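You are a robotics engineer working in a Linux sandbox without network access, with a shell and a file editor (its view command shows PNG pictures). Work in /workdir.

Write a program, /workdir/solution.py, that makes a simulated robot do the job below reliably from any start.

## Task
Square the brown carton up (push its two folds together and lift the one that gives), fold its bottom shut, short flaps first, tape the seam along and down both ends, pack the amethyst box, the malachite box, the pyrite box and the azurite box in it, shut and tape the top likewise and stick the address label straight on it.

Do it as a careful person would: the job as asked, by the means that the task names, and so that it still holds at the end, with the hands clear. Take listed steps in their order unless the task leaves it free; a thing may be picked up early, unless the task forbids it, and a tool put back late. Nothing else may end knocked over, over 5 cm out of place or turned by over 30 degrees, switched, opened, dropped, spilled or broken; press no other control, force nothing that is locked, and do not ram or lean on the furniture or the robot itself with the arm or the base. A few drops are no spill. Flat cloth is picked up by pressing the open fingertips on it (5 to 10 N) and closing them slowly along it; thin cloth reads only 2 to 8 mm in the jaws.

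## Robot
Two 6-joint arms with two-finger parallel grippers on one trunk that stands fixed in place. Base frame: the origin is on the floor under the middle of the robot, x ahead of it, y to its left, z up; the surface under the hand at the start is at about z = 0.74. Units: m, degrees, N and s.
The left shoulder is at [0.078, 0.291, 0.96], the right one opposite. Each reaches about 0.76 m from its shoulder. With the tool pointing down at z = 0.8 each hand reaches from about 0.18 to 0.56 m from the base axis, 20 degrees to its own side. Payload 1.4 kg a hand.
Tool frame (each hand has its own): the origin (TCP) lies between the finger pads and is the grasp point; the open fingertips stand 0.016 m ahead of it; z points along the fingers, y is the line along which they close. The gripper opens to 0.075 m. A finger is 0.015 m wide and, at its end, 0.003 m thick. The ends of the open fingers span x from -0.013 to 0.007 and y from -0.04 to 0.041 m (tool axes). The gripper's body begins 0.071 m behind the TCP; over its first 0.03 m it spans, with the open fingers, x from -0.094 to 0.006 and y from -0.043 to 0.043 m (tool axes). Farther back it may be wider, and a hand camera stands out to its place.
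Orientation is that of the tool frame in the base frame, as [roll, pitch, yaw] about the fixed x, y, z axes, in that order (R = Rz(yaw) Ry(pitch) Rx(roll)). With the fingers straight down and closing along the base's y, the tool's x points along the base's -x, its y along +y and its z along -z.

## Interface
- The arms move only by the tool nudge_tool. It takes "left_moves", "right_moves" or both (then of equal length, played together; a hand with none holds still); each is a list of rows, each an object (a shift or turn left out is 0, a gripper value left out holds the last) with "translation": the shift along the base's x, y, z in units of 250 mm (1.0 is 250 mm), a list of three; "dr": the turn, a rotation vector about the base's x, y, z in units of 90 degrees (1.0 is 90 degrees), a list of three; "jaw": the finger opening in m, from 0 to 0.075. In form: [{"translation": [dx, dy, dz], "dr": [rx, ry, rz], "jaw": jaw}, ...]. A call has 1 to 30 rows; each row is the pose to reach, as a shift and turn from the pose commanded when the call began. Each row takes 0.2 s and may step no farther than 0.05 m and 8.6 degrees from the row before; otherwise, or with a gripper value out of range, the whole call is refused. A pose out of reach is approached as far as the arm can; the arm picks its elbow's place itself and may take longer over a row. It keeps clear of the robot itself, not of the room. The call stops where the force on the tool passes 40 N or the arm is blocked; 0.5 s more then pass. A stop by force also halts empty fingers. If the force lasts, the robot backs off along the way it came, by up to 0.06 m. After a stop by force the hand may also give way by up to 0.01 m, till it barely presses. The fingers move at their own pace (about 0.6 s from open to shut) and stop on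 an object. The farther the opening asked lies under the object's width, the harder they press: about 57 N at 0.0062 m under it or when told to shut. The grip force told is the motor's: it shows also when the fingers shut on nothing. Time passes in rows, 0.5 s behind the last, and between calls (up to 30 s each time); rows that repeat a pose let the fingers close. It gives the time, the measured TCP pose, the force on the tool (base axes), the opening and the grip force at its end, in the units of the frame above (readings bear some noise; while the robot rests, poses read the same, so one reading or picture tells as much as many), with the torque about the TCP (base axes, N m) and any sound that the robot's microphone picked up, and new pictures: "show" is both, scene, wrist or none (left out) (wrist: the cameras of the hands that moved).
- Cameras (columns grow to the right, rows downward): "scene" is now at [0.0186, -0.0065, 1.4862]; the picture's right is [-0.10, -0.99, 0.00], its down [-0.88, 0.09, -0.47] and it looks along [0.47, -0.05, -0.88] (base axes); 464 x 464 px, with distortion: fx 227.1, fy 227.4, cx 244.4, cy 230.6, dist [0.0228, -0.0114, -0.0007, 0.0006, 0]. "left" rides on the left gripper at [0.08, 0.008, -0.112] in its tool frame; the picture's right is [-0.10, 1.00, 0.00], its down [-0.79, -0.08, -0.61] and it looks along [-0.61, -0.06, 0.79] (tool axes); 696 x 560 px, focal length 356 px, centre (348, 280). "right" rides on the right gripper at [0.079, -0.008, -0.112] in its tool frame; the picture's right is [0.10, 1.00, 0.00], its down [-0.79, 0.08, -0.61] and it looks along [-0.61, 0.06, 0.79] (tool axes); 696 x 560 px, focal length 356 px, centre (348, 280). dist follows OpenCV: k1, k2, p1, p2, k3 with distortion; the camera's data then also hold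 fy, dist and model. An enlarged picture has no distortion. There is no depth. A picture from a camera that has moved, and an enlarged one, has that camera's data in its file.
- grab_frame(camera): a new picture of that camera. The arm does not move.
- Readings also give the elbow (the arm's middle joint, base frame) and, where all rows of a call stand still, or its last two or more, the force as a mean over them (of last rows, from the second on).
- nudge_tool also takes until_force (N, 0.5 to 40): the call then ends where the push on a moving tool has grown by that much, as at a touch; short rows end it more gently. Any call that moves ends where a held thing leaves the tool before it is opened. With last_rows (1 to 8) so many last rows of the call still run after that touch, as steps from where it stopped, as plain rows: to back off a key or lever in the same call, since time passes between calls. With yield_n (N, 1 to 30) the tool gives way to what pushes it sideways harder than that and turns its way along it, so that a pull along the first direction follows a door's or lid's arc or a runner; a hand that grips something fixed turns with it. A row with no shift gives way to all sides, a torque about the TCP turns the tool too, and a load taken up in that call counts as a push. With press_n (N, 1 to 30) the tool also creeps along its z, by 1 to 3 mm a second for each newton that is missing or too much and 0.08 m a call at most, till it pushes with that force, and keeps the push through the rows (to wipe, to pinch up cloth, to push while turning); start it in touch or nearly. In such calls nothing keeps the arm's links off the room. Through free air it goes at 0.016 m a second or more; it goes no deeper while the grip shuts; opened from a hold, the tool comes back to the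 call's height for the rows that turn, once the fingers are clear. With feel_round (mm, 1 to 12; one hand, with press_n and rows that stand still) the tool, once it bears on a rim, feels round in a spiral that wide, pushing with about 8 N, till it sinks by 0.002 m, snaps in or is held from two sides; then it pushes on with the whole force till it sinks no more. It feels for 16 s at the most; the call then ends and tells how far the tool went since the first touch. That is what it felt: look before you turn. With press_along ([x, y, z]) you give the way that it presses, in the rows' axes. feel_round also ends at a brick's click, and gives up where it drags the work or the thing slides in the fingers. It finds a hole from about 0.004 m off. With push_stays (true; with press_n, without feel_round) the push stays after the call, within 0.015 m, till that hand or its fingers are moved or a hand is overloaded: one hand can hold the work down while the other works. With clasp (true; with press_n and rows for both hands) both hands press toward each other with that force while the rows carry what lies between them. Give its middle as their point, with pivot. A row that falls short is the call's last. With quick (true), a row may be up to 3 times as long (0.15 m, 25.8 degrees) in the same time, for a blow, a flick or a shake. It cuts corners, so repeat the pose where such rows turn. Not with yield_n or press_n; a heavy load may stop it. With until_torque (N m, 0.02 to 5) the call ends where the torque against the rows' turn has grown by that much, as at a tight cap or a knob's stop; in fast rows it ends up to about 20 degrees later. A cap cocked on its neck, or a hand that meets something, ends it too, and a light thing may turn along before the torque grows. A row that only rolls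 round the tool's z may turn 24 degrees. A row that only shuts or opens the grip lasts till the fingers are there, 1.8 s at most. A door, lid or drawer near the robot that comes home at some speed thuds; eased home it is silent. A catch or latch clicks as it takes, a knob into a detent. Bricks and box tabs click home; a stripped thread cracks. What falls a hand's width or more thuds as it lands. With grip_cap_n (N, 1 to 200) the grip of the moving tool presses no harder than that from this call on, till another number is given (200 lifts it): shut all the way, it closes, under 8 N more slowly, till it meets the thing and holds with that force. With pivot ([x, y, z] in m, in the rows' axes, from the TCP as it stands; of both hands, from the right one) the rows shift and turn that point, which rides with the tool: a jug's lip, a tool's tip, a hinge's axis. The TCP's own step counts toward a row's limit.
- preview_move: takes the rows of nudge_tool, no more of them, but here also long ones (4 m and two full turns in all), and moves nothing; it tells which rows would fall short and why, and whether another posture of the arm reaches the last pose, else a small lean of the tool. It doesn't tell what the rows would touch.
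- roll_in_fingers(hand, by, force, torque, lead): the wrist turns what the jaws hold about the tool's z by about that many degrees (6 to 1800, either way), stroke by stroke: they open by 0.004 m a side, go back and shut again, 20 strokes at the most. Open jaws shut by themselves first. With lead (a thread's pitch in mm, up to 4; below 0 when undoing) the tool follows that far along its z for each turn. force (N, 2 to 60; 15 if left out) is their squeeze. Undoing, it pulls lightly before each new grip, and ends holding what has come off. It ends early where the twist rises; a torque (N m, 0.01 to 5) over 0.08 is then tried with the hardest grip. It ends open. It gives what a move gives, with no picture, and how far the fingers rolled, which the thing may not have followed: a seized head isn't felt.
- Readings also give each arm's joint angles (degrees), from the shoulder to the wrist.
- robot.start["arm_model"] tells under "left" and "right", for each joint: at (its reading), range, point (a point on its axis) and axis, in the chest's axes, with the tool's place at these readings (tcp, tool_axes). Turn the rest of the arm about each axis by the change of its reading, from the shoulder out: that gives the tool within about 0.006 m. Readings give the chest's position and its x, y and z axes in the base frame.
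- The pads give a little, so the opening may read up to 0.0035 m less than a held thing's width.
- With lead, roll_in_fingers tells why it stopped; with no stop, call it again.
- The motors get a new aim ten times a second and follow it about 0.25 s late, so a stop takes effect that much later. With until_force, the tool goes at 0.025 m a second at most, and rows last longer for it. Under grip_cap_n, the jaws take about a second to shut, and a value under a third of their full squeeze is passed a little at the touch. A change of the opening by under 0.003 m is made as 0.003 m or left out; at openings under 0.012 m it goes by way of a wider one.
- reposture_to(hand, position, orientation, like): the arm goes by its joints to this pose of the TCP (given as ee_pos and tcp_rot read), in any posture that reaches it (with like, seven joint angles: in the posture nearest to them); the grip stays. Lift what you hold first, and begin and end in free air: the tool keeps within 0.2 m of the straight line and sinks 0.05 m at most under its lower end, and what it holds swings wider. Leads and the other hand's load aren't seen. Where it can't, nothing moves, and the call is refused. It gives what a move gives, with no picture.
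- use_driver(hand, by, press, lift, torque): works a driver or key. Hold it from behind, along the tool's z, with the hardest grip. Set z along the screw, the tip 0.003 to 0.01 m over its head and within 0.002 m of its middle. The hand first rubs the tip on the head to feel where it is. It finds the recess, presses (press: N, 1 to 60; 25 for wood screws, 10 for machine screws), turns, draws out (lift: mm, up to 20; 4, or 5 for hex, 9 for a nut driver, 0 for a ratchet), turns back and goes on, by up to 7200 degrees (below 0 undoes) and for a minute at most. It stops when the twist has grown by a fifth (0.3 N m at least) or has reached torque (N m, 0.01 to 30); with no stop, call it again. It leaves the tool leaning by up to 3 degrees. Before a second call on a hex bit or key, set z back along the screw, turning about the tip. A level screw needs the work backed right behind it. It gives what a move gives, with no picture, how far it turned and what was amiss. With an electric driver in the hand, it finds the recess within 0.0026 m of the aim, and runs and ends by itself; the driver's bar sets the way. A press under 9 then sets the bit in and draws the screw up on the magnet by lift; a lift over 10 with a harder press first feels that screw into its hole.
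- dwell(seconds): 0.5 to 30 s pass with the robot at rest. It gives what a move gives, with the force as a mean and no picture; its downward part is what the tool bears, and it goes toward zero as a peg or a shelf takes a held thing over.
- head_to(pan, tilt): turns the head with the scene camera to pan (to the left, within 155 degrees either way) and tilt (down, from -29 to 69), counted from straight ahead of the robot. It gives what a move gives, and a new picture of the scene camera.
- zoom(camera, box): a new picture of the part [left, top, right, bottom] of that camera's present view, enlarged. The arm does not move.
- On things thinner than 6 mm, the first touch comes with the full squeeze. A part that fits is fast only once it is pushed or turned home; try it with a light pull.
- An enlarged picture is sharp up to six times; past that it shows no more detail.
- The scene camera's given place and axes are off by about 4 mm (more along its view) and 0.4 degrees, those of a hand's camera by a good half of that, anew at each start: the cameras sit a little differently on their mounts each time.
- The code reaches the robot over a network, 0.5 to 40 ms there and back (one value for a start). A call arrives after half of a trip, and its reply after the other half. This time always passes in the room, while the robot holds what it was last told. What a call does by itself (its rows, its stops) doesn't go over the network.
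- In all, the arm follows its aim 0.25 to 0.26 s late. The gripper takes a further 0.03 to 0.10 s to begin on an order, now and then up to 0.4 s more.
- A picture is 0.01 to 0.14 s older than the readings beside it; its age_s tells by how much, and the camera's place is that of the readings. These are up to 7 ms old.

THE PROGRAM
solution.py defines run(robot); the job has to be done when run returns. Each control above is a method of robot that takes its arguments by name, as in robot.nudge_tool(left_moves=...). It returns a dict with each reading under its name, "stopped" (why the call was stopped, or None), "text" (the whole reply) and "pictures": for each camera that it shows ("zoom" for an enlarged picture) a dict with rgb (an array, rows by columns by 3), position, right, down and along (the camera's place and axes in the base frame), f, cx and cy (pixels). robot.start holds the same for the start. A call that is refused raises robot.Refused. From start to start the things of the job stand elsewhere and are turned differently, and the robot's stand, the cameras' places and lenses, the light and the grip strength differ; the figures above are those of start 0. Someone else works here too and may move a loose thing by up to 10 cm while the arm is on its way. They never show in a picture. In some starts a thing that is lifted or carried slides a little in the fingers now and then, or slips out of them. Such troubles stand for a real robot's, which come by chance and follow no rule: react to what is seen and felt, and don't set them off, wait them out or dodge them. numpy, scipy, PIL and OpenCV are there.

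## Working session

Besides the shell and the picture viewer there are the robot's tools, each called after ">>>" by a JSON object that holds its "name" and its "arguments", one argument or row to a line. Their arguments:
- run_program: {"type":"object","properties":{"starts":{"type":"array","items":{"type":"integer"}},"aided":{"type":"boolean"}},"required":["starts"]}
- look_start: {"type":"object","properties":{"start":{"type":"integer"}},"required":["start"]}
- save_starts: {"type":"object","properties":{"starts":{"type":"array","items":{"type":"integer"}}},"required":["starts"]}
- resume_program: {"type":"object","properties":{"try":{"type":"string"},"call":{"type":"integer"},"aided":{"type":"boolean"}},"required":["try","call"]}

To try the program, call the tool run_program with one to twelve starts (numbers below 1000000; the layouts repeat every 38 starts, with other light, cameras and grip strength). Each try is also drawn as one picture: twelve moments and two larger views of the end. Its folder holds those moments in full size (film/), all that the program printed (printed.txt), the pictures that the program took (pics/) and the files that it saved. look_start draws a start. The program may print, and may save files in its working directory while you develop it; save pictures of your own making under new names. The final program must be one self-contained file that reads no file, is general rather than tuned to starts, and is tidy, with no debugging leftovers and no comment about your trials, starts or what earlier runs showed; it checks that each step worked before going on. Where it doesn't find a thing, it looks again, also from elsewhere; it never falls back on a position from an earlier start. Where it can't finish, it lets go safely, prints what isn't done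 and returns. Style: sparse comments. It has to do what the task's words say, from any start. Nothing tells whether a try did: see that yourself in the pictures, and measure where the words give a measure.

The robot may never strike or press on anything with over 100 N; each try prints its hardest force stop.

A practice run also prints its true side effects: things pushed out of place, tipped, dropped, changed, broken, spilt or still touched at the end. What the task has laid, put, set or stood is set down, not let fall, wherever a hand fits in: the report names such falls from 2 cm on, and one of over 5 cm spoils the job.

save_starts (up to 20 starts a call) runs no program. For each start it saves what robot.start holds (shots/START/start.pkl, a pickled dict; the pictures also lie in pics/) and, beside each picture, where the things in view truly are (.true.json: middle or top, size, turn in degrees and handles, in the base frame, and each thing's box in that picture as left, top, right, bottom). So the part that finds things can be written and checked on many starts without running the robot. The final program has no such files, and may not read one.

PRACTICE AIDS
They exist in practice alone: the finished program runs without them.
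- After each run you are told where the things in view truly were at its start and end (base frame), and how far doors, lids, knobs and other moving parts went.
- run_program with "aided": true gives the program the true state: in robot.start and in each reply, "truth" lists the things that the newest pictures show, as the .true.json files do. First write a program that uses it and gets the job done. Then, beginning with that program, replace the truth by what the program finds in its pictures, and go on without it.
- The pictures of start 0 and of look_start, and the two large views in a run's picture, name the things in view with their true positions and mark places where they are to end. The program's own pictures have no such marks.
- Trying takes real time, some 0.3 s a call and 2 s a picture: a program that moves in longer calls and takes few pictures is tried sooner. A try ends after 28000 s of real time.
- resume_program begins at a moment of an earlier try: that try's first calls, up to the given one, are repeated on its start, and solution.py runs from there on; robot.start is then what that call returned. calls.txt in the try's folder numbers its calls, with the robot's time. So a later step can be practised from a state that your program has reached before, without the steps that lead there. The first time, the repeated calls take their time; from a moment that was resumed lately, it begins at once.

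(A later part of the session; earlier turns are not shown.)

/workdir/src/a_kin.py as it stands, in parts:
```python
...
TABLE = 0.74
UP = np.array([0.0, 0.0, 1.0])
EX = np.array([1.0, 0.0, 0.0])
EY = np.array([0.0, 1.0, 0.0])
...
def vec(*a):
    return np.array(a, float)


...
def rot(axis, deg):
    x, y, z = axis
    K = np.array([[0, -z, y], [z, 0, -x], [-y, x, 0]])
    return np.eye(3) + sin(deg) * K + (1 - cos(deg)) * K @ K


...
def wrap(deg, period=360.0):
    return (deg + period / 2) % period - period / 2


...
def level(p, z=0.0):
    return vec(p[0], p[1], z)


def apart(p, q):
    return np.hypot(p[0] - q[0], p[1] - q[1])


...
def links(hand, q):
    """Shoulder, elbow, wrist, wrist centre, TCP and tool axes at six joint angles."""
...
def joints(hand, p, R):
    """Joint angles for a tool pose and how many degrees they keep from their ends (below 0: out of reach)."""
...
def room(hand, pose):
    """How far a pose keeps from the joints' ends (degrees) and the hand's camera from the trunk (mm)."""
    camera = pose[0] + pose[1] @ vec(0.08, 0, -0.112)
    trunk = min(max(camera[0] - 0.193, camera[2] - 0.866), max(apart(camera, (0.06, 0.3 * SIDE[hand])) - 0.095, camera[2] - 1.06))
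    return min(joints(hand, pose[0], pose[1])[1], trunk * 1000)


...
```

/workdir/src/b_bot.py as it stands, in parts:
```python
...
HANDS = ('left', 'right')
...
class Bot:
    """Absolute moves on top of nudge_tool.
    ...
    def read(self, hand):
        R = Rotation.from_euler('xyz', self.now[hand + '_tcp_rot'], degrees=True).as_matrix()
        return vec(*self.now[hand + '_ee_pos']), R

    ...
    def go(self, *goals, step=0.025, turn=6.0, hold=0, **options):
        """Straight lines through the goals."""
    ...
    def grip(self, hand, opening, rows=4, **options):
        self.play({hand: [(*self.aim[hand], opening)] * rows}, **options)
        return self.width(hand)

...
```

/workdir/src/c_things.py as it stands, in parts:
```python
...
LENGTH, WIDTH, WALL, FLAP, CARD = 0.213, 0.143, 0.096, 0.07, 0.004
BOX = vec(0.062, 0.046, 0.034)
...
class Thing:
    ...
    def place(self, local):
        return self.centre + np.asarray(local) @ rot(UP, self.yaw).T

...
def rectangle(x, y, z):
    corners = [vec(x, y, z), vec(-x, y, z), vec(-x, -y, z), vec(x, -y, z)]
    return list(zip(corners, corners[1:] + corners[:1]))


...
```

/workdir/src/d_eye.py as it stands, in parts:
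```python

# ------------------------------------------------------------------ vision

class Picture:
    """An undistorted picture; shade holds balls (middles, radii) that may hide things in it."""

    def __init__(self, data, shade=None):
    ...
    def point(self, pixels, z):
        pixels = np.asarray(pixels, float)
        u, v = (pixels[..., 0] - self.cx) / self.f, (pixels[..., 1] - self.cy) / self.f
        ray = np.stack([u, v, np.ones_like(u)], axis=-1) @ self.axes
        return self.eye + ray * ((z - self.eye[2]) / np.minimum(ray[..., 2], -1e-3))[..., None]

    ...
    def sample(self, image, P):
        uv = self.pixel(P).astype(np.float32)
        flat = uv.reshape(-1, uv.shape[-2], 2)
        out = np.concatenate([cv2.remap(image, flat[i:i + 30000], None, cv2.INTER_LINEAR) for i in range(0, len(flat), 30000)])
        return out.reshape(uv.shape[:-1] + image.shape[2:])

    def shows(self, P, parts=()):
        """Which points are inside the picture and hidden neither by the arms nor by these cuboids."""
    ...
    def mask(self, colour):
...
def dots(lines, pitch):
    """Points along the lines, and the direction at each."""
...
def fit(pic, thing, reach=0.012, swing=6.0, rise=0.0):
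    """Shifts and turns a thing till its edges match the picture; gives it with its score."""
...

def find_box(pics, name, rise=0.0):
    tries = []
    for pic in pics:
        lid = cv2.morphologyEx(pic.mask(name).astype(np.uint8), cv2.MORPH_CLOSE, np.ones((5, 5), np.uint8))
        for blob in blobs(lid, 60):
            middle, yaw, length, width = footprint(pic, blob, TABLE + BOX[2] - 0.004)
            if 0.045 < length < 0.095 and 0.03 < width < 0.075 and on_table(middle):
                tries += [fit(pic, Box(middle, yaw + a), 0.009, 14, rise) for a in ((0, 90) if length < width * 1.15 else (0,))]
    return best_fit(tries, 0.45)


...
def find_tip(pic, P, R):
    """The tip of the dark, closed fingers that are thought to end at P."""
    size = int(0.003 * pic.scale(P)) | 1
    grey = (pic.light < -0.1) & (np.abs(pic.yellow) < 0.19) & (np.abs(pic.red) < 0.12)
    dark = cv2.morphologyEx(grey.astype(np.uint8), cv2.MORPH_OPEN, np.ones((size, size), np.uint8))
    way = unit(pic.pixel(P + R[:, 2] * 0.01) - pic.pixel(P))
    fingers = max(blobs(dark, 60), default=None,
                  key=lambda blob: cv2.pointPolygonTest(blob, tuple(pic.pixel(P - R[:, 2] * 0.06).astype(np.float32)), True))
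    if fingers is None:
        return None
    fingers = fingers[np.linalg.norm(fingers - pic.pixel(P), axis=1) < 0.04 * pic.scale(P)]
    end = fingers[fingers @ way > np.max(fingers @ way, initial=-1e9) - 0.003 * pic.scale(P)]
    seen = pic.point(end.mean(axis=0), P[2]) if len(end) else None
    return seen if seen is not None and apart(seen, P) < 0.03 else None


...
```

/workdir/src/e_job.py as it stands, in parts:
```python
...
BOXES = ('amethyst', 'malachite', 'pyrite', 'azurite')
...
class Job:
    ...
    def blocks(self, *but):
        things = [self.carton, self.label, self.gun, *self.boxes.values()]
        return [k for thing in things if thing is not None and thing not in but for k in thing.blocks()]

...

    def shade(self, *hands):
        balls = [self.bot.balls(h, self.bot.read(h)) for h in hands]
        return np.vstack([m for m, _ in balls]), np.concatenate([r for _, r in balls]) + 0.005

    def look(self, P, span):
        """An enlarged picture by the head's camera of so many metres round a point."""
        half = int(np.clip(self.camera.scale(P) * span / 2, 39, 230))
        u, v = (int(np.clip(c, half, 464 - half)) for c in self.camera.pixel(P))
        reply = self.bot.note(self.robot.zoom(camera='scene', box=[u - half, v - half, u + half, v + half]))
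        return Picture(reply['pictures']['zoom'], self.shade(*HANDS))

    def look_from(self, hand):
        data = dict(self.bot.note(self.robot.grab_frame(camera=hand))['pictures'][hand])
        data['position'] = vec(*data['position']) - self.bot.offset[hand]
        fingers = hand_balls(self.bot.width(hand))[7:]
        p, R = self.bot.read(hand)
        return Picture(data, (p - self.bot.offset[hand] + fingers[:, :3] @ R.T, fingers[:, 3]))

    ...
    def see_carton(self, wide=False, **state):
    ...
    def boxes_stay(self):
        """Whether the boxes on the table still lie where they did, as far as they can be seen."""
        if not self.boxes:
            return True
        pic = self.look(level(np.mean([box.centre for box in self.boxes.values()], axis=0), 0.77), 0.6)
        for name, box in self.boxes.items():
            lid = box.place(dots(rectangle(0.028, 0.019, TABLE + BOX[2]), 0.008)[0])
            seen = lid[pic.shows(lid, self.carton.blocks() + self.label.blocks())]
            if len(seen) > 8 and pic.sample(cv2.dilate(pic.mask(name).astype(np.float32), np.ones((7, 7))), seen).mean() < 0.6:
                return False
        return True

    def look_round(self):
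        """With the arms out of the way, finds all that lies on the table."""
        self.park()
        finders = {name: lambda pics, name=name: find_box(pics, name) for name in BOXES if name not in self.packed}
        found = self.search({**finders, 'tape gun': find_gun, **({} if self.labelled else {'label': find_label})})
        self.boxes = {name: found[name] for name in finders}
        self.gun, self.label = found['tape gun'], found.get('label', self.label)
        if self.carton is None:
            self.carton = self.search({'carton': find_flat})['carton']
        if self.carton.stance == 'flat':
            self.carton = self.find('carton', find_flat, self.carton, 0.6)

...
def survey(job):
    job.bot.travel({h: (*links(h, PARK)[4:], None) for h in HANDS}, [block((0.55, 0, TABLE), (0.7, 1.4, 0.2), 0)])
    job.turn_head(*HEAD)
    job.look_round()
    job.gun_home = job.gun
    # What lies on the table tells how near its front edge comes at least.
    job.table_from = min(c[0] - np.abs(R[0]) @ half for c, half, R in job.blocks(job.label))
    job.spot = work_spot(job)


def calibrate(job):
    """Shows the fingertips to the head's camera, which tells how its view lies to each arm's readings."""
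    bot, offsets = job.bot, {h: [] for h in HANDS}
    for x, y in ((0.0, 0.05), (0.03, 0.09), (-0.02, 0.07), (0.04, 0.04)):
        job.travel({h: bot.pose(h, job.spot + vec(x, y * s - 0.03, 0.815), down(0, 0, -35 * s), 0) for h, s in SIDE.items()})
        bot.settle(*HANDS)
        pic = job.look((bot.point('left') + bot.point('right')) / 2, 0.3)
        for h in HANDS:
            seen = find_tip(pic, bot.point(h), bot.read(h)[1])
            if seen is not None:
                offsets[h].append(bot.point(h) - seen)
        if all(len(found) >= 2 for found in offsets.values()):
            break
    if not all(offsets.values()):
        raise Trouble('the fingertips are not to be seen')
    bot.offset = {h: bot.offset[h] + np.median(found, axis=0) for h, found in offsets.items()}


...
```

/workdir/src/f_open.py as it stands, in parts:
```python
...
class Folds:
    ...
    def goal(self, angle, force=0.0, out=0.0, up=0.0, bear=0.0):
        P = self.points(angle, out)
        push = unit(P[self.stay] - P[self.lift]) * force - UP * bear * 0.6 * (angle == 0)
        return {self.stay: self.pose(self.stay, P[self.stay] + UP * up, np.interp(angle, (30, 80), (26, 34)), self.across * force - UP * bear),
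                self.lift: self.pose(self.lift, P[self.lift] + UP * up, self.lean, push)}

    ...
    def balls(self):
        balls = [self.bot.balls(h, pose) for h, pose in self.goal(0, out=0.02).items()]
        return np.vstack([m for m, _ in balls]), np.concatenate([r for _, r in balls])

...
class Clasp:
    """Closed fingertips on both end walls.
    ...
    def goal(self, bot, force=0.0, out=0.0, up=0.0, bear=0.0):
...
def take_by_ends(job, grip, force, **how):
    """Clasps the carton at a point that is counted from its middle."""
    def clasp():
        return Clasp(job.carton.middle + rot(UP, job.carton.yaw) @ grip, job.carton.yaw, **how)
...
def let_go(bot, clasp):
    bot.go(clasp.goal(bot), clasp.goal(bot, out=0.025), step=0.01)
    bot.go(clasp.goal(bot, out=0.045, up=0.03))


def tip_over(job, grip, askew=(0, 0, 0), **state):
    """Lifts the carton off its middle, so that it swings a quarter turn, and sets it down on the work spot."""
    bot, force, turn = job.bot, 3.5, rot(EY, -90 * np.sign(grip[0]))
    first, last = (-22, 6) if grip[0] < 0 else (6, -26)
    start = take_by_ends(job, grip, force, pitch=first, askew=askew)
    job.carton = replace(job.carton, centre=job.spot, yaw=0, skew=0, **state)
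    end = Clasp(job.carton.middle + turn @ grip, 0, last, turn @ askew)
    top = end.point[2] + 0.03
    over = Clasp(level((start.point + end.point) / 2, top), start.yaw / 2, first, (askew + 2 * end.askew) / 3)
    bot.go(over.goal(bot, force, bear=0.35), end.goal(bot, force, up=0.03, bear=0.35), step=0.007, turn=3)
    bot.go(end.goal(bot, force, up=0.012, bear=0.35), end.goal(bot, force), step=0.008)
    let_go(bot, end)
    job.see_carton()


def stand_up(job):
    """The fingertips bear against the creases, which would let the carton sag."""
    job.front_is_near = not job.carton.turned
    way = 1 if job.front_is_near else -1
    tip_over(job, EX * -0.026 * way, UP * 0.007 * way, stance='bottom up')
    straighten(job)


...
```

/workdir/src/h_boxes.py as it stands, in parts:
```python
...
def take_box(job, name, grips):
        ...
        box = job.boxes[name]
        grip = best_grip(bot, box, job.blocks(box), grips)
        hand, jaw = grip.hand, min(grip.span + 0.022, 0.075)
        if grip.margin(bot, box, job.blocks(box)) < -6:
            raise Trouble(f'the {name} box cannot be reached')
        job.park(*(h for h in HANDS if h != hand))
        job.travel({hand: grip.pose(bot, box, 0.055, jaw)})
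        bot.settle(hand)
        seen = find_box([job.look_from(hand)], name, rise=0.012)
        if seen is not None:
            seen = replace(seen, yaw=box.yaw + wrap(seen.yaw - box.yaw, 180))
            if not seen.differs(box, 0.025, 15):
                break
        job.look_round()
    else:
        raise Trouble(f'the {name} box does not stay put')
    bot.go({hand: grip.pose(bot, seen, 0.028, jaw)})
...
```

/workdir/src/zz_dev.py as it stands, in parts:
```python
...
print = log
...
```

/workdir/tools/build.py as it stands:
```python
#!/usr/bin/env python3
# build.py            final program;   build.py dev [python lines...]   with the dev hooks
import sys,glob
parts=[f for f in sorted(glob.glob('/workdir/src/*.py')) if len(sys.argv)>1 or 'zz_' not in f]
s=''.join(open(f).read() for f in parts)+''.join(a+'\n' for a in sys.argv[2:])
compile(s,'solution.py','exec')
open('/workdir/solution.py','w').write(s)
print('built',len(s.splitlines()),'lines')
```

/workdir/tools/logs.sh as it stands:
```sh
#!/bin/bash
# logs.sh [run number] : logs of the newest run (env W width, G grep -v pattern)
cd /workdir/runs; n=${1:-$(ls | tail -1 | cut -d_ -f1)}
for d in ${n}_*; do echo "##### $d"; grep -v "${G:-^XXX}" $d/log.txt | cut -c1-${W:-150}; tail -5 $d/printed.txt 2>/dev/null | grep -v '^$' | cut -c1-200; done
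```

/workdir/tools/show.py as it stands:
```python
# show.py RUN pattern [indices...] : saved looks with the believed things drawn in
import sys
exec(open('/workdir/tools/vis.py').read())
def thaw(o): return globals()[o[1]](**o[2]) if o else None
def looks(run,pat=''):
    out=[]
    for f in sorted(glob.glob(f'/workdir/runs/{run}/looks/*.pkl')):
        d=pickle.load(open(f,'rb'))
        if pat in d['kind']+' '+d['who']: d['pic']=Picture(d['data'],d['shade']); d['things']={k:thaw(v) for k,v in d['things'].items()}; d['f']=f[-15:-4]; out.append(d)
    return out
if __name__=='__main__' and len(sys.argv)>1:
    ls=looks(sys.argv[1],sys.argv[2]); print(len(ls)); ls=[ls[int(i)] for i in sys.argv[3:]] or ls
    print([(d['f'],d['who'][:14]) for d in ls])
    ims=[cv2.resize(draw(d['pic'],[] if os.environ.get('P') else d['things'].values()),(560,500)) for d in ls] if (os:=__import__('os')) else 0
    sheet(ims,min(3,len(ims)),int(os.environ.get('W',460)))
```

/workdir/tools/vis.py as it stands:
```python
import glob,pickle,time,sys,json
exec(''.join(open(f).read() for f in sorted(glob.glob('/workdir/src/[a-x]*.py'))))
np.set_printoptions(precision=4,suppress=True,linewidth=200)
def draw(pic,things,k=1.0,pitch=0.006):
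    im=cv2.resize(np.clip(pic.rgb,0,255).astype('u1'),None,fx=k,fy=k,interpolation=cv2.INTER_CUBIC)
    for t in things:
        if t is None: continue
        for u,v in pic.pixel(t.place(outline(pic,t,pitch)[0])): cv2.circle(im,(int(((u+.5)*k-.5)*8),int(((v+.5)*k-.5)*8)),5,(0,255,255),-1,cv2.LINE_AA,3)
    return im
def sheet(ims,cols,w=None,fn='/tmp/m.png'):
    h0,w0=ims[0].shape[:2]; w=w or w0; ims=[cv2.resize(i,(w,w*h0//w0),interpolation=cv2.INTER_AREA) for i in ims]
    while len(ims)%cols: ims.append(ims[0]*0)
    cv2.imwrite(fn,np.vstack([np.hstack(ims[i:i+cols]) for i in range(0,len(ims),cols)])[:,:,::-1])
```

View /tmp/m.png

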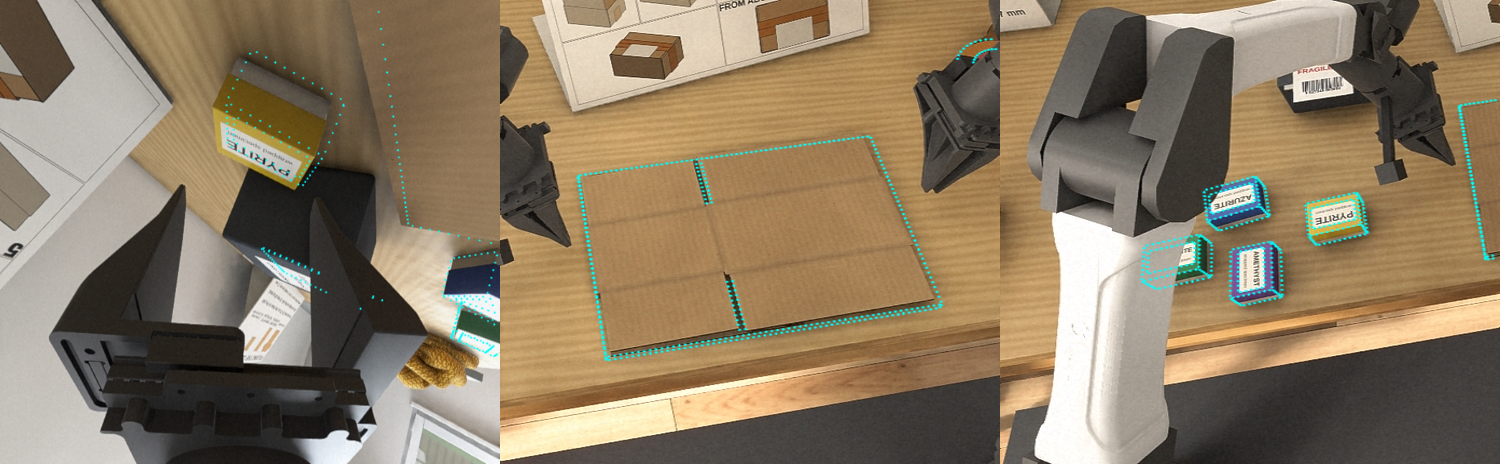

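```bash
cd /workdir && for d in runs/078_*; do echo $d $(stat -c %y $d/ck_00.pkl | cut -c12-19) $(stat -c %y $d/log.txt | cut -c12-19) $(stat -c %y $d/film.png | cut -c12-19); done; cat > /tmp/a.py <<'E'
exec(open('/workdir/tools/vis.py').read())
class B:
    offset={h:np.zeros(3) for h in HANDS}
    pose=Bot.pose
for y in (0,-0.07,-0.14):
  print('y',y)
  for z,xs in ((0.815,(0.34,0.38,0.42,0.46)),(0.9,(0.22,0.26,0.3,0.34,0.38,0.42,0.46))):
    s=f' z{z}'
    for x in xs:
        ok=[p for p in range(-60,61,2) if min(room(h,q) for h,q in Clasp(vec(x,y,z),0,p).goal(B(),2.5).items())>3]
        s+=f' | x{x}: {ok[:1]}..{ok[-1:]}'
    print(s)
E
python3 /tmp/a.py
```

```text
runs/078_start1 16:30:53 16:36:54 00:00:00
runs/078_start4 16:30:52 16:34:06 00:00:00
runs/078_start7 16:30:52 16:34:36 00:00:00
runs/078_start8 16:30:53 16:34:23 00:00:00
y 0
 z0.815 | x0.34: [-60]..[44] | x0.38: [-60]..[36] | x0.42: [-60]..[28] | x0.46: [-60]..[20]
 z0.9 | x0.22: [-56]..[58] | x0.26: [-58]..[50] | x0.3: [-60]..[42] | x0.34: [-60]..[34] | x0.38: [-60]..[28] | x0.42: [-60]..[20] | x0.46: [-60]..[12]
y -0.07
 z0.815 | x0.34: [-56]..[42] | x0.38: [-60]..[34] | x0.42: [-60]..[26] | x0.46: [-60]..[18]
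 z0.9 | x0.22: [2]..[52] | x0.26: [-24]..[44] | x0.3: [-60]..[36] | x0.34: [-60]..[30] | x0.38: [-60]..[24] | x0.42: [-60]..[16] | x0.46: [-60]..[10]
y -0.14
 z0.815 | x0.34: [-58]..[36] | x0.38: [-60]..[30] | x0.42: [-60]..[22] | x0.46: [-60]..[12]
 z0.9 | x0.22: [10]..[42] | x0.26: [-12]..[34] | x0.3: [-60]..[28] | x0.34: [-60]..[22] | x0.38: [-60]..[18] | x0.42: [-60]..[12] | x0.46: [-60]..[6]
```

```bash
cd /workdir && python3 - <<'E'
s=open('src/f_open.py').read()
old=s[s.index("def tip_over("):s.index("def stand_up(")]
new='''def tip_over(job, grip, askew=np.zeros(3), **state):
    """Lifts the carton off its middle, turns it as far as the wrists go and rolls it on over its edge to the work spot."""
    bot, force, way = job.bot, 3.0, -np.sign(grip[0])
    carton, there = job.carton, replace(job.carton, centre=job.spot, yaw=0, skew=0, **state)
    end = there.middle + rot(EY, 90 * way) @ grip

    def utmost(point, yaw, pitches):
        fine = [p for p in pitches if min(room(h, pose) for h, pose in Clasp(point, yaw, p).goal(bot, up=0.03).items()) > 5]
        return fine[0] if fine else pitches[-1]
    ahead, back = np.arange(-48, -10, 3), np.arange(27, 0, -3)
    first = utmost(carton.middle + rot(UP, carton.yaw) @ grip, carton.yaw, ahead if way > 0 else back)
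    last = utmost(end, 0, back if way > 0 else ahead)
    start = take_by_ends(job, grip, force, pitch=first, askew=askew)
    job.carton = there
    edge = level(end - EX * way * (WALL / 2 + FLAP if there.stance == 'lying' else WIDTH / 2), TABLE)
    roll = [Clasp(edge + rot(EY, (a - 90) * way) @ (end - edge), 0, last, rot(EY, a * way) @ askew)
            for a in np.linspace(abs(last - first), 90, 5)]
    top = TABLE + np.linalg.norm(end - edge) + 0.012
    over = Clasp(level((start.point + roll[0].point) / 2, top), start.yaw / 2, (2 * first + last) / 3, rot(EY, 45 * way) @ askew)
    bot.go(over.goal(bot, force, bear=0.35), replace(roll[0], point=level(roll[0].point, top)).goal(bot, force, bear=0.35), step=0.008, turn=4)
    bot.go(*[clasp.goal(bot, force, bear=-0.2) for clasp in roll], step=0.008)
    let_go(bot, roll[-1])
    job.see_carton()


'''
s=s.replace(old,new)
open('src/f_open.py','w').write(s)

s=open('src/d_eye.py').read()
s=s.replace("seen = pic.point(end.mean(axis=0), P[2]) if len(end) else None","seen = pic.point(end.mean(axis=0), P[2] - SAG) if len(end) else None")
s=s.replace("# ------------------------------------------------------------------ vision\n","# ------------------------------------------------------------------ vision\n\nSAG = 0.012\n\n")
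open('src/d_eye.py','w').write(s)

s=open('src/e_job.py').read()
s=s.replace("offsets[h].append(bot.point(h) - seen)","offsets[h].append(level(bot.point(h) - seen))")
old=s[s.index("    def shade(self"):s.index("    def look(self")]
new='''    def shade(self):
        middles, radii = [], []
        for h in HANDS:
            pose = self.bot.read(h)
            shoulder, elbow = links(h, joints(h, *pose)[0])[:2]
            hand = self.bot.balls(h, pose)
            middles += [hand[0], np.linspace(shoulder, elbow, 7), np.linspace(elbow, hand[0][-7], 4)]
            radii += [hand[1] + 0.005, np.full(7, 0.062), np.linspace(0.075, 0.045, 4)]
        return np.vstack(middles), np.concatenate(radii)

'''
s=s.replace(old,new).replace("self.shade(*HANDS)","self.shade()")
open('src/e_job.py','w').write(s)
E
cat > /tmp/a.py <<'E'
import sys; sys.argv=sys.argv[:1]
exec(open('/workdir/tools/show.py').read())
def sight_box(pic,name,box):
    lid=box.place(dots(rectangle(0.028,0.019,TABLE+BOX[2]),0.008)[0])
    return pic.sample(cv2.dilate(pic.mask(name).astype(np.float32),np.ones((7,7))),lid).mean()
ims=[]
for r in ('078_start1','078_start4','078_start7','078_start8'):
    for d in looks(r,'take_box'):
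        if d['kind']=='scene' or (r[-1]=='7' and d['f']>'00077'): continue
        h=d['kind']; P=vec(*d['now'][h+'_ee_pos']); name=min((n for n in BOXES if n in d['things']),key=lambda n:apart(d['things'][n].centre,P)); box=d['things'][name]
        t=time.time(); a=find_box([d['pic']],name,rise=0.012); t1=time.time(); b,sc=fit(d['pic'],box,0.022,12,0.012); t2=time.time()
        f=lambda b: b and (np.round((b.centre-box.centre)*1000),round(wrap(b.yaw-box.yaw,180)))
        print(r,h,name,f(a),f(b),round(sc,2),round(sight_box(d['pic'],name,b),2),round(t1-t,1),round(t2-t1,1))
        ims.append(draw(d['pic'],[b])[:400,100:600])
sheet(ims,4,350)
E
python3 /tmp/a.py
```

```text
078_start1 left amethyst (array([-3., -6., -1.]), -3) (array([-4., -6., -0.]), -3) 0.78 1.0 0.4 1.6
078_start1 left malachite (array([-6., -7.,  1.]), -5) (array([-6., -7.,  1.]), -5) 0.87 1.0 0.3 1.5
078_start4 left pyrite (array([-10.,   1.,   0.]), 1) (array([-10.,   1.,  -0.]), 1) 0.72 1.0 0.6 1.4
078_start7 left amethyst (array([-14., -11.,  -6.]), -3) (array([-14., -11.,  -6.]), -3) 0.77 0.88 0.3 1.5
078_start7 right pyrite None (array([ 1., -7.,  8.]), 3) 0.73 1.0 0.0 1.4
078_start7 right pyrite None (array([-0., -7.,  8.]), 3) 0.73 1.0 0.0 1.4
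078_start8 left malachite (array([-7.,  0., -3.]), 1) (array([-7.,  0., -4.]), 1) 0.88 1.0 0.3 1.2
078_start8 left amethyst (array([-5.,  1., -2.]), 1) (array([-5.,  2., -3.]), 2) 0.81 1.0 0.4 1.3
078_start8 left pyrite (array([-6.,  3., -0.]), 1) (array([-6.,  2.,  0.]), 1) 0.78 1.0 0.4 1.6
```

View /tmp/m.png

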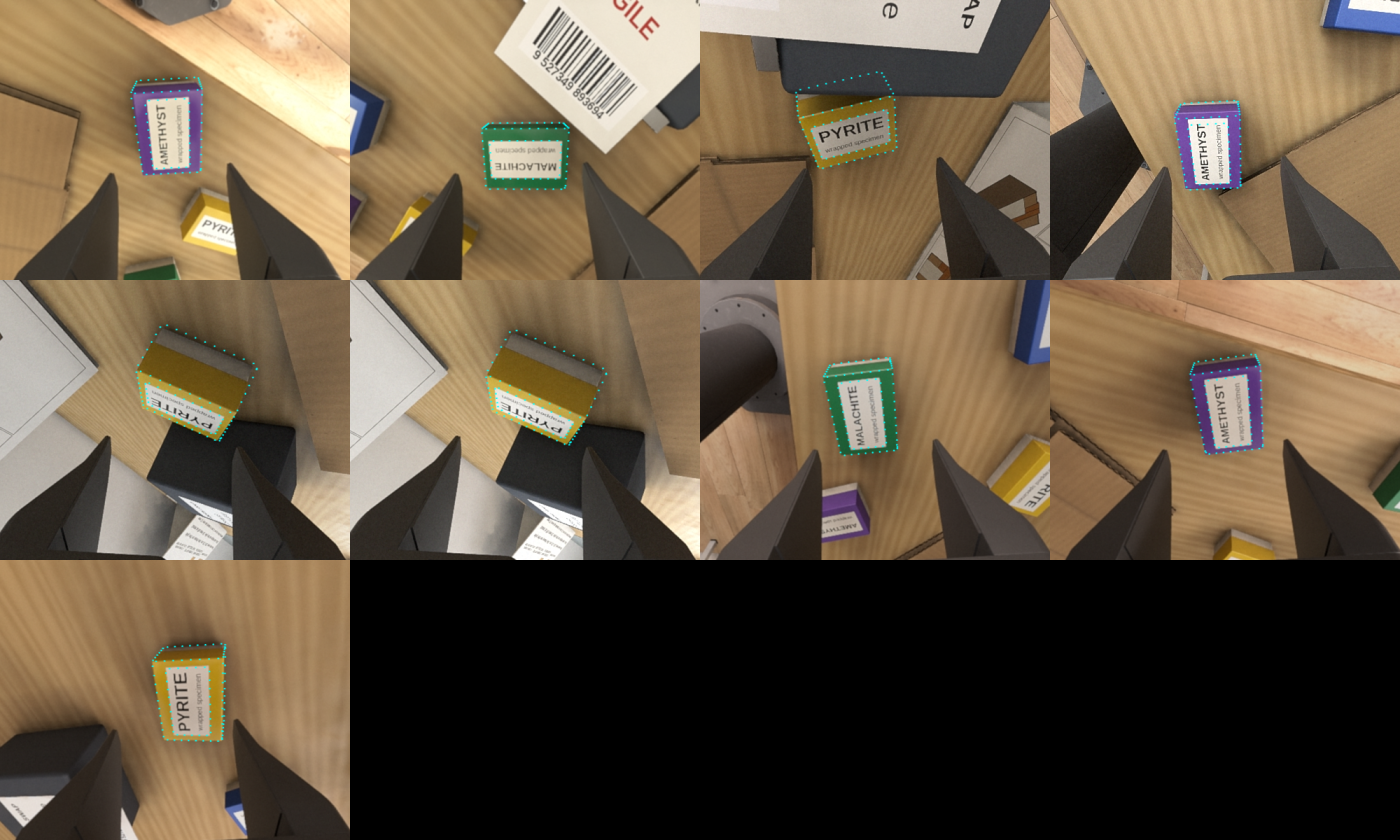

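```bash
cd /workdir && python3 - <<'E'
s=open('src/d_eye.py').read()
s=s.replace('''def find_box(pics, name, rise=0.0):''','''def shows_box(pic, name, box, blocks=()):
    """Whether the lid has its colour there, as far as it can be seen."""
    lid = box.place(dots(rectangle(0.028, 0.019, TABLE + BOX[2]), 0.008)[0])
    seen = lid[pic.shows(lid, blocks)]
    return len(seen) <= 8 or pic.sample(cv2.dilate(pic.mask(name).astype(np.float32), np.ones((7, 7))), seen).mean() > 0.6


def find_box(pics, name):''').replace("0.009, 14, rise)","0.009, 14)")
open('src/d_eye.py','w').write(s)
s=open('src/e_job.py').read()
old=s[s.index("        for name, box in self.boxes.items():\n            lid"):s.index("    def look_round")]
s=s.replace(old,"        return all(shows_box(pic, name, box, self.carton.blocks() + self.label.blocks()) for name, box in self.boxes.items())\n\n")
open('src/e_job.py','w').write(s)
s=open('src/h_boxes.py').read()
old=s[s.index("        seen = find_box([job.look_from"):s.index("        job.look_round()\n    else:")]
s=s.replace(old,'''        pic = job.look_from(hand)
        seen, score = fit(pic, box, 0.022, 12, 0.012)
        if score > 0.55 and shows_box(pic, name, seen):
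            break
''')
open('src/h_boxes.py','w').write(s)
E
python3 tools/build.py dev
```

```text
built 1534 lines
```

>>> {"name": "run_program", "arguments": {
  "starts": [4,1,7,8],
  "aided": true
}}

```text
start 4: the program ran to its end; ended at 144 s after 73 calls; force stops 0; side effects: none; picture: runs/079_start4/film.png
truly, at the start (base frame, m): brown carton middle [0.43, -0.035, 0.742], turned -90.0 degrees; amethyst box middle [0.335, 0.172, 0.757], turned -85.0 degrees; brown carton inside top [0.387, -0.035, 0.813], turned -90.0 degrees; malachite box middle [0.328, 0.37, 0.757], turned -53.0 degrees; pyrite box middle [0.577, 0.111, 0.757], turned 16.0 degrees; azurite box middle [0.462, 0.319, 0.757], turned -9.0 degrees; address label middle [0.56, 0.22, 0.815], turned -90.0 degrees; brown carton left bottom flap middle [0.35, 0.0, 0.748], turned to 0.0 degrees (shut 90.0, open 0.0); brown carton front bottom flap middle [0.346, -0.035, 0.742], turned to 0.0 degrees (shut 90.0, open 0.0); brown carton left wall middle [0.429, 0.0, 0.748], turned to 2.0 degrees (shut 90.0, open 0.0); brown carton back bottom flap middle [0.346, -0.175, 0.751], turned to 0.0 degrees (shut 90.0, open 0.0); brown carton back wall middle [0.43, -0.175, 0.751], turned to 178.0 degrees (shut 90.0, open 0.0); brown carton left top flap middle [0.509, 0.0, 0.748], turned to 0.0 degrees (shut 90.0, open 0.0); brown carton front top flap middle [0.513, -0.035, 0.742], turned to 0.0 degrees (shut 90.0, open 0.0); label feeder middle [0.586, 0.22, 0.777], turned -90.0 degrees; brown carton back top flap middle [0.513, -0.175, 0.751], turned to 0.0 degrees (shut 90.0, open 0.0)
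truly, at the end (base frame, m): brown carton middle [0.386, -0.069, 0.885], turned -84.0 degrees; amethyst box middle [0.335, 0.172, 0.757], turned -85.0 degrees; brown carton inside top [0.428, -0.065, 0.814], turned -84.0 degrees; malachite box middle [0.328, 0.37, 0.757], turned -53.0 degrees; pyrite box middle [0.424, 0.221, 0.757], turned 88.0 degrees; azurite box middle [0.462, 0.319, 0.757], turned -9.0 degrees; address label middle [0.56, 0.22, 0.815], turned -90.0 degrees; brown carton left wall middle [0.375, 0.036, 0.813], turned to 88.7 degrees (shut 90.0, open 0.0); brown carton right wall middle [0.397, -0.177, 0.814], turned to 88.7 degrees (shut 90.0, open 0.0); brown carton right top flap middle [0.317, -0.185, 0.814], turned to -0.0 degrees (shut 90.0, open 0.0); brown carton left bottom flap middle [0.455, 0.044, 0.813], turned to 0.0 degrees (shut 90.0, open 0.0); brown carton left top flap middle [0.296, 0.028, 0.813], turned to 0.0 degrees (shut 90.0, open 0.0); brown carton right bottom flap middle [0.476, -0.169, 0.814], turned to -0.0 degrees (shut 90.0, open 0.0); brown carton front top flap middle [0.302, -0.077, 0.885], turned to 0.1 degrees (shut 90.0, open 0.0); brown carton front bottom flap middle [0.469, -0.06, 0.885], turned to 0.1 degrees (shut 90.0, open 0.0); brown carton back wall middle [0.386, -0.072, 0.742], turned to 91.3 degrees (shut 90.0, open 0.0)
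truly, parts that move: brown carton left bottom flap turns from 90 (shut) to 0 (open) degrees: 0 at the start, 0 to 0 on the way, 0 at the end; brown carton front bottom flap turns from 90 (shut) to 0 (open) degrees: 0 at the start, 0 to 0.1 on the way, 0.1 at the end; brown carton left wall turns from 90 (shut) to 0 (open) degrees: 2 at the start, 2 to 135 on the way, 88.7 at the end; brown carton back bottom flap turns from 90 (shut) to 0 (open) degrees: 0 at the start, 0 to 0 on the way, 0 at the end; brown carton back wall turns from 90 (shut) to 0 (open) degrees: 178 at the start, 45 to 178 on the way, 91.3 at the end; brown carton left top flap turns from 90 (shut) to 0 (open) degrees: 0 at the start, 0 to 0 on the way, 0 at the end; brown carton front top flap turns from 90 (shut) to 0 (open) degrees: 0 at the start, 0 to 0.1 on the way, 0.1 at the end; brown carton back top flap turns from 90 (shut) to 0 (open) degrees: 0 at the start, 0 to 0 on the way, 0 at the end

start 1: the program ran to its end; ended at 172 s after 87 calls; force stops 0; side effects: none; picture: runs/079_start1/film.png
truly, at the start (base frame, m): brown carton middle [0.452, -0.073, 0.742], turned -83.0 degrees; amethyst box middle [0.296, 0.078, 0.757], turned -148.0 degrees; brown carton inside top [0.41, -0.078, 0.813], turned -83.0 degrees; malachite box middle [0.474, 0.156, 0.757], turned 132.0 degrees; pyrite box middle [0.358, 0.169, 0.757], turned 94.0 degrees; azurite box middle [0.402, 0.293, 0.757], turned 99.0 degrees; address label middle [0.574, 0.171, 0.815], turned -89.0 degrees; brown carton left bottom flap middle [0.368, -0.048, 0.748], turned to 0.0 degrees (shut 90.0, open 0.0); brown carton front bottom flap middle [0.369, -0.083, 0.742], turned to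 0.0 degrees (shut 90.0, open 0.0); brown carton left wall middle [0.448, -0.038, 0.748], turned to 2.0 degrees (shut 90.0, open 0.0); brown carton back bottom flap middle [0.385, -0.222, 0.751], turned to 0.0 degrees (shut 90.0, open 0.0); brown carton left top flap middle [0.527, -0.029, 0.748], turned to 0.0 degrees (shut 90.0, open 0.0); brown carton back wall middle [0.468, -0.212, 0.751], turned to 178.0 degrees (shut 90.0, open 0.0); brown carton front top flap middle [0.535, -0.063, 0.742], turned to 0.0 degrees (shut 90.0, open 0.0); label feeder middle [0.6, 0.172, 0.777], turned -89.0 degrees; brown carton back top flap middle [0.552, -0.202, 0.751], turned to 0.0 degrees (shut 90.0, open 0.0)
truly, at the end (base frame, m): brown carton middle [0.373, -0.081, 0.885], turned -88.0 degrees; amethyst box middle [0.293, 0.263, 0.757], turned -177.0 degrees; malachite box middle [0.329, 0.356, 0.757], turned -85.0 degrees; pyrite box middle [0.358, 0.169, 0.757], turned 94.0 degrees; azurite box middle [0.402, 0.293, 0.757], turned 99.0 degrees; address label middle [0.574, 0.171, 0.815], turned -89.0 degrees; brown carton right wall middle [0.377, -0.185, 0.813], turned to 91.9 degrees (shut 90.0, open 0.0); brown carton left wall middle [0.369, 0.028, 0.814], turned to 91.9 degrees (shut 90.0, open 0.0); brown carton right bottom flap middle [0.457, -0.182, 0.814], turned to 0.0 degrees (shut 90.0, open 0.0); brown carton left bottom flap middle [0.449, 0.031, 0.814], turned to -0.0 degrees (shut 90.0, open 0.0); brown carton right top flap middle [0.298, -0.189, 0.814], turned to 0.0 degrees (shut 90.0, open 0.0); brown carton left top flap middle [0.289, 0.025, 0.814], turned to 0.0 degrees (shut 90.0, open 0.0); brown carton front bottom flap middle [0.457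, -0.078, 0.885], turned to 0.1 degrees (shut 90.0, open 0.0); brown carton front top flap middle [0.289, -0.084, 0.885], turned to 0.2 degrees (shut 90.0, open 0.0); brown carton back wall middle [0.373, -0.076, 0.742], turned to 88.1 degrees (shut 90.0, open 0.0); brown carton back bottom flap middle [0.457, -0.073, 0.743], turned to 1.3 degrees (shut 90.0, open 0.0)
truly, parts that move: brown carton left bottom flap turns from 90 (shut) to 0 (open) degrees: 0 at the start, 0 to 0 on the way, -0 at the end; brown carton front bottom flap turns from 90 (shut) to 0 (open) degrees: 0 at the start, 0 to 0.1 on the way, 0.1 at the end; brown carton left wall turns from 90 (shut) to 0 (open) degrees: 2 at the start, 2 to 135 on the way, 91.9 at the end; brown carton back bottom flap turns from 90 (shut) to 0 (open) degrees: 0 at the start, 0 to 1.3 on the way, 1.3 at the end; brown carton left top flap turns from 90 (shut) to 0 (open) degrees: 0 at the start, 0 to 0 on the way, 0 at the end; brown carton back wall turns from 90 (shut) to 0 (open) degrees: 178 at the start, 45 to 178 on the way, 88.1 at the end; brown carton front top flap turns from 90 (shut) to 0 (open) degrees: 0 at the start, 0 to 0.2 on the way, 0.2 at the end; brown carton back top flap turns from 90 (shut) to 0 (open) degrees: 0 at the start, 0 to 0 on the way, 0 at the end

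start 7: the program ran to its end; ended at 88 s after 59 calls; force stops 0; side effects: none; picture: runs/079_start7/film.png
truly, at the start (base frame, m): amethyst box middle [0.317, 0.057, 0.757], turned 73.0 degrees; brown carton inside top [0.517, -0.192, 0.813], turned 103.0 degrees; malachite box middle [0.416, 0.266, 0.757], turned 102.0 degrees; pyrite box middle [0.625, -0.034, 0.757], turned -27.0 degrees; azurite box middle [0.45, 0.116, 0.757], turned 156.0 degrees; address label middle [0.581, 0.079, 0.815], turned -86.0 degrees; brown carton back top flap middle [0.362, -0.085, 0.751], turned to 0.0 degrees (shut 90.0, open 0.0); brown carton back wall middle [0.444, -0.066, 0.751], turned to 178.0 degrees (shut 90.0, open 0.0); brown carton front top flap middle [0.394, -0.221, 0.742], turned to 0.0 degrees (shut 90.0, open 0.0); brown carton right wall middle [0.435, -0.031, 0.744], turned to 2.0 degrees (shut 90.0, open 0.0); brown carton left top flap middle [0.406, -0.254, 0.748], turned to 0.0 degrees (shut 90.0, open 0.0); brown carton left wall middle [0.484, -0.236, 0.748], turned to 2.0 degrees (shut 90.0, open 0.0); brown carton back bottom flap middle [0.525, -0.046, 0.751], turned to 0.0 degrees (shut 90.0, open 0.0); brown carton right bottom flap middle [0.513, -0.013, 0.744], turned to -0.0 degrees (shut 90.0, open 0.0); brown carton front bottom flap middle [0.558, -0.182, 0.742], turned to 0.0 degrees (shut 90.0, open 0.0); brown carton left bottom flap middle [0.562, -0.217, 0.748], turned to 0.0 degrees (shut 90.0, open 0.0)
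truly, at the end (base frame, m): amethyst box middle [0.318, 0.204, 0.757], turned -178.0 degrees; brown carton inside top [0.517, -0.192, 0.813], turned 103.0 degrees; malachite box middle [0.416, 0.266, 0.757], turned 102.0 degrees; pyrite box middle [0.625, -0.034, 0.757], turned -27.0 degrees; azurite box middle [0.45, 0.116, 0.757], turned 156.0 degrees; address label middle [0.581, 0.079, 0.815], turned -86.0 degrees; brown carton left top flap middle [0.406, -0.254, 0.748], turned to 0.0 degrees (shut 90.0, open 0.0); red tape gun middle [0.479, -0.491, 0.769], turned 34.0 degrees; brown carton front top flap middle [0.394, -0.221, 0.742], turned to 0.0 degrees (shut 90.0, open 0.0)
truly, parts that move: brown carton back top flap turns from 90 (shut) to 0 (open) degrees: 0 at the start, 0 to 0 on the way, 0 at the end; brown carton back wall turns from 90 (shut) to 0 (open) degrees: 178 at the start, 178 to 178 on the way, 178 at the end; brown carton front top flap turns from 90 (shut) to 0 (open) degrees: 0 at the start, 0 to 0 on the way, 0 at the end; brown carton right wall turns from 90 (shut) to 0 (open) degrees: 2 at the start, 2 to 2 on the way, 2 at the end; brown carton left top flap turns from 90 (shut) to 0 (open) degrees: 0 at the start, 0 to 0 on the way, 0 at the end; brown carton left wall turns from 90 (shut) to 0 (open) degrees: 2 at the start, 2 to 2 on the way, 2 at the end; brown carton back bottom flap turns from 90 (shut) to 0 (open) degrees: 0 at the start, 0 to 0 on the way, 0 at the end; brown carton right bottom flap turns from 90 (shut) to 0 (open) degrees: -0 at the start, -0 to -0 on the way, -0 at the end

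start 8: the program ran to its end; ended at 290 s after 169 calls; force stops 0; side effects: none; picture: runs/079_start8/film.png
truly, at the start (base frame, m): brown carton middle [0.508, -0.171, 0.742], turned -128.0 degrees; amethyst box middle [0.341, 0.006, 0.757], turned -158.0 degrees; brown carton inside top [0.475, -0.145, 0.813], turned -128.0 degrees; malachite box middle [0.364, 0.126, 0.757], turned 101.0 degrees; pyrite box middle [0.522, 0.074, 0.757], turned -105.0 degrees; azurite box middle [0.489, 0.199, 0.757], turned 14.0 degrees; address label middle [0.65, 0.14, 0.815], turned -98.0 degrees; brown carton back bottom flap middle [0.356, -0.229, 0.751], turned to 0.0 degrees (shut 90.0, open 0.0); brown carton front bottom flap middle [0.442, -0.119, 0.742], turned to 0.0 degrees (shut 90.0, open 0.0); brown carton left bottom flap middle [0.467, -0.094, 0.748], turned to 0.0 degrees (shut 90.0, open 0.0); brown carton back wall middle [0.421, -0.281, 0.751], turned to 178.0 degrees (shut 90.0, open 0.0); brown carton left wall middle [0.53, -0.144, 0.748], turned to 2.0 degrees (shut 90.0, open 0.0); brown carton back top flap middle [0.487, -0.333, 0.751], turned to 0.0 degrees (shut 90.0, open 0.0); brown carton front top flap middle [0.574, -0.224, 0.742], turned to 0.0 degrees (shut 90.0, open 0.0); brown carton left top flap middle [0.593, -0.194, 0.748], turned to 0.0 degrees (shut 90.0, open 0.0); label feeder middle [0.676, 0.136, 0.777], turned -98.0 degrees
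truly, at the end (base frame, m): brown carton middle [0.29, -0.067, 0.855], turned -93.0 degrees; amethyst box middle [0.361, 0.295, 0.757], turned 180.0 degrees; brown carton inside top [0.361, -0.071, 0.899], turned -93.0 degrees; malachite box middle [0.361, 0.193, 0.757], turned 180.0 degrees; pyrite box middle [0.522, 0.074, 0.757], turned -105.0 degrees; azurite box middle [0.489, 0.199, 0.757], turned 14.0 degrees; address label middle [0.65, 0.14, 0.815], turned -98.0 degrees; brown carton right wall middle [0.357, -0.181, 0.857], turned to 87.2 degrees (shut 90.0, open 0.0); brown carton right bottom flap middle [0.359, -0.145, 0.896], turned to 97.8 degrees (shut 90.0, open 0.0); brown carton right top flap middle [0.359, -0.181, 0.777], turned to -0.2 degrees (shut 90.0, open 0.0)
truly, parts that move: brown carton back bottom flap turns from 90 (shut) to 0 (open) degrees: 0 at the start, 0 to 84.1 on the way, 49.1 at the end; brown carton front bottom flap turns from 90 (shut) to 0 (open) degrees: 0 at the start, 0 to 85.5 on the way, 50 at the end; brown carton left bottom flap turns from 90 (shut) to 0 (open) degrees: 0 at the start, 0 to 162.5 on the way, 98.8 at the end; brown carton back wall turns from 90 (shut) to 0 (open) degrees: 178 at the start, 45 to 178 on the way, 92.8 at the end; brown carton left wall turns from 90 (shut) to 0 (open) degrees: 2 at the start, 2 to 135 on the way, 87.2 at the end; brown carton back top flap turns from 90 (shut) to 0 (open) degrees: 0 at the start, -0.1 to 1 on the way, 1 at the end; brown carton front top flap turns from 90 (shut) to 0 (open) degrees: 0 at the start, -0.2 to 0.5 on the way, -0.2 at the end; brown carton left top flap turns from 90 (shut) to 0 (open) degrees: 0 at the start, -0.1 to 1.1 on the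 way, 1 at the end
```

```bash
cd /workdir && W=140 tools/logs.sh
```

```text
##### 079_start1
== 0 survey t=0.0
  cam [5 2] flat [456 -143] 7 False spot [370 -80] edge 0.25 gun [517 -538] 3
== 1 calibrate t=6.0
  offsets [5 -14 0] [6 2 0]
== 2 square_up t=15.6
  146 see see_carton<square_up<DO [399 -104] y2 s0 sc0.57 err  y-88 t0 W? B?/-0/?/0 T?/?/?/?
== 3 stand_up t=145.6
  151 see see_carton<hover<take_by_ends<tip_ov [399 -104] y2 s0 sc0.59 err[2 2] C[402 -104 814] y-88 t0 W92 B0/-0/0/0 T0/-0/?/?
  168 see see_carton<tip_over<stand_up<DO None sc0.23 err C[373 -78 814] y-88 t180 W92 B-0/0/0/? T0/0/0/?
  168 see see_carton<see_carton<tip_over<stand None sc0.22 err C[373 -78 814] y-88 t180 W92 B-0/0/0/? T0/0/0/?
  TROUBLE the carton is not as expected
FAILED Trouble('the carton is not as expected')
C[373 -78 814] y-88 t180 W92 B-0/0/0/? T0/0/0/?
##### 079_start4
== 0 survey t=0.0
  cam [3 -4] flat [426 -104] 0 False spot [370 -70] edge 0.29 gun [459 -404] 11
== 1 calibrate t=6.5
  offsets [6 -1 0] [3 2 0]
== 2 square_up t=14.8
  118 see see_carton<square_up<DO [401 -58] y-10 s-3 sc0.52 err  y-99 t0 W? B?/-0/?/? T?/?/?/?
== 3 stand_up t=118.5
  124 see see_carton<hover<take_by_ends<tip_ov [400 -58] y-9 s-3 sc0.54 err[-2 -2] C[404 -59 814] y-99 t0 W92 B0/-0/0/0 T0/-0/?/?
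   !! reach let_go<tip_over<stand_up<DO right 0 [-3. 42. 72. 88. 59. -3.]
  139 see see_carton<tip_over<stand_up<DO None sc0.27 err C[386 -70 814] y-84 t180 W89 B0/-0/0/? T0/-0/0/?
  139 see see_carton<see_carton<tip_over<stand None sc0.28 err C[386 -70 814] y-84 t180 W89 B0/-0/0/? T0/-0/0/?
  TROUBLE the carton is not as expected
FAILED Trouble('the carton is not as expected')
C[386 -70 814] y-84 t180 W89 B0/-0/0/? T0/-0/0/?
##### 079_start7
== 0 survey t=0.0
  cam [1 5] flat [459 -143] 13 True spot [350 -140] edge 0.28 gun [479 -500] 35
== 1 calibrate t=5.2
  offsets [2 -3 0] [-4 11 0]
== 2 square_up t=14.5
  TROUBLE the pyrite box cannot be reached
  TROUBLE the pyrite box cannot be reached
  TROUBLE the pyrite box cannot be reached
  TROUBLE the pyrite box cannot be reached
FAILED Trouble('the pyrite box cannot be reached')
 W? B?/?/?/? T0/?/0/?
##### 079_start8
== 0 survey t=0.0
  cam [-7 -3] flat [470 -224] -38 False spot [370 -70] edge 0.27 gun [570 -428] 32
== 1 calibrate t=5.2
  offsets [-5 -8 0] [-7 -0 0]
== 2 square_up t=13.7
  167 see see_carton<square_up<DO [399 -91] y-8 s-3 sc0.58 err  y-98 t0 W? B?/-0/?/? T?/-0/?/?
== 3 stand_up t=167.1
  173 see see_carton<hover<take_by_ends<tip_ov [399 -91] y-8 s-3 sc0.58 err[-2 -0] C[394 -94 814] y-98 t0 W92 B0/-0/0/0 T0/-0/?/?
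   !! reach let_go<tip_over<stand_up<DO right 1 [-3. 40. 76. 87. 59. -4.]
  188 see see_carton<tip_over<stand_up<DO [370 -68] y-6 s8 sc0.54 err[-1 -1] C[364 -70 859] y-95 t90 W98 B0/-0/0/0 T0/0/?/?
  190 see see_carton<hover<take_by_ends<straig [371 -68] y-6 s8 sc0.54 err[-0 -1] C[364 -70 859] y-95 t90 W98 B0/-0/0/0 T0/0/?/?
  198 see see_carton<straighten<stand_up<DO [370 -70] y1 s-8 sc0.47 err[-1 -1] C[364 -71 857] y-90 t88 W82 B0/1/0/0 T0/0/?/?
  200 see see_carton<hover<take_by_ends<straig [371 -68] y-0 s-8 sc0.48 err[-1 -0] C[364 -71 857] y-90 t88 W82 B0/1/0/0 T0/0/?/?
  207 see see_carton<straighten<stand_up<DO [370 -68] y-1 s8 sc0.50 err[0 0] C[362 -72 857] y-90 t88 W97 B0/1/0/0 T-0/0/?/?
  210 see see_carton<hover<take_by_ends<straig [370 -68] y-1 s8 sc0.50 err[0 0] C[362 -72 857] y-90 t88 W97 B0/1/0/0 T-0/0/?/?
  217 see see_carton<straighten<stand_up<DO [370 -70] y1 s-3 sc0.47 err[-1 -1] C[364 -72 857] y-90 t88 W88 B0/1/0/0 T-0/0/?/?
== 4 fold_shut t=217.0
  220 see see_carton<hover<fold_short_flaps<fo [369 -70] y1 s-3 sc0.46 err[-2 -1] C[364 -72 857] y-90 t88 W88 B0/1/0/0 T-0/0/?/?
  252 see see_carton<fold_shut<DO [368 -69] y-1 s2 sc0.37 err[-4 -0] C[364 -71 857] y-91 t88 W91 B99/98/0/0 T1/1/?/?
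  256 see see_carton<hover<fold_long_flaps<fol [367 -69] y2 s-1 sc0.38 err[-4 -0] C[364 -71 857] y-91 t88 W91 B99/98/0/0 T?/?/0/1
  290 see see_carton<fold_shut<DO [363 -71] y-3 s-1 sc0.43 err  y-93 t88 W? B?/98/?/? T?/-0/?/?
end 289.8  y-93 t88 W? B?/98/?/? T?/-0/?/?
```

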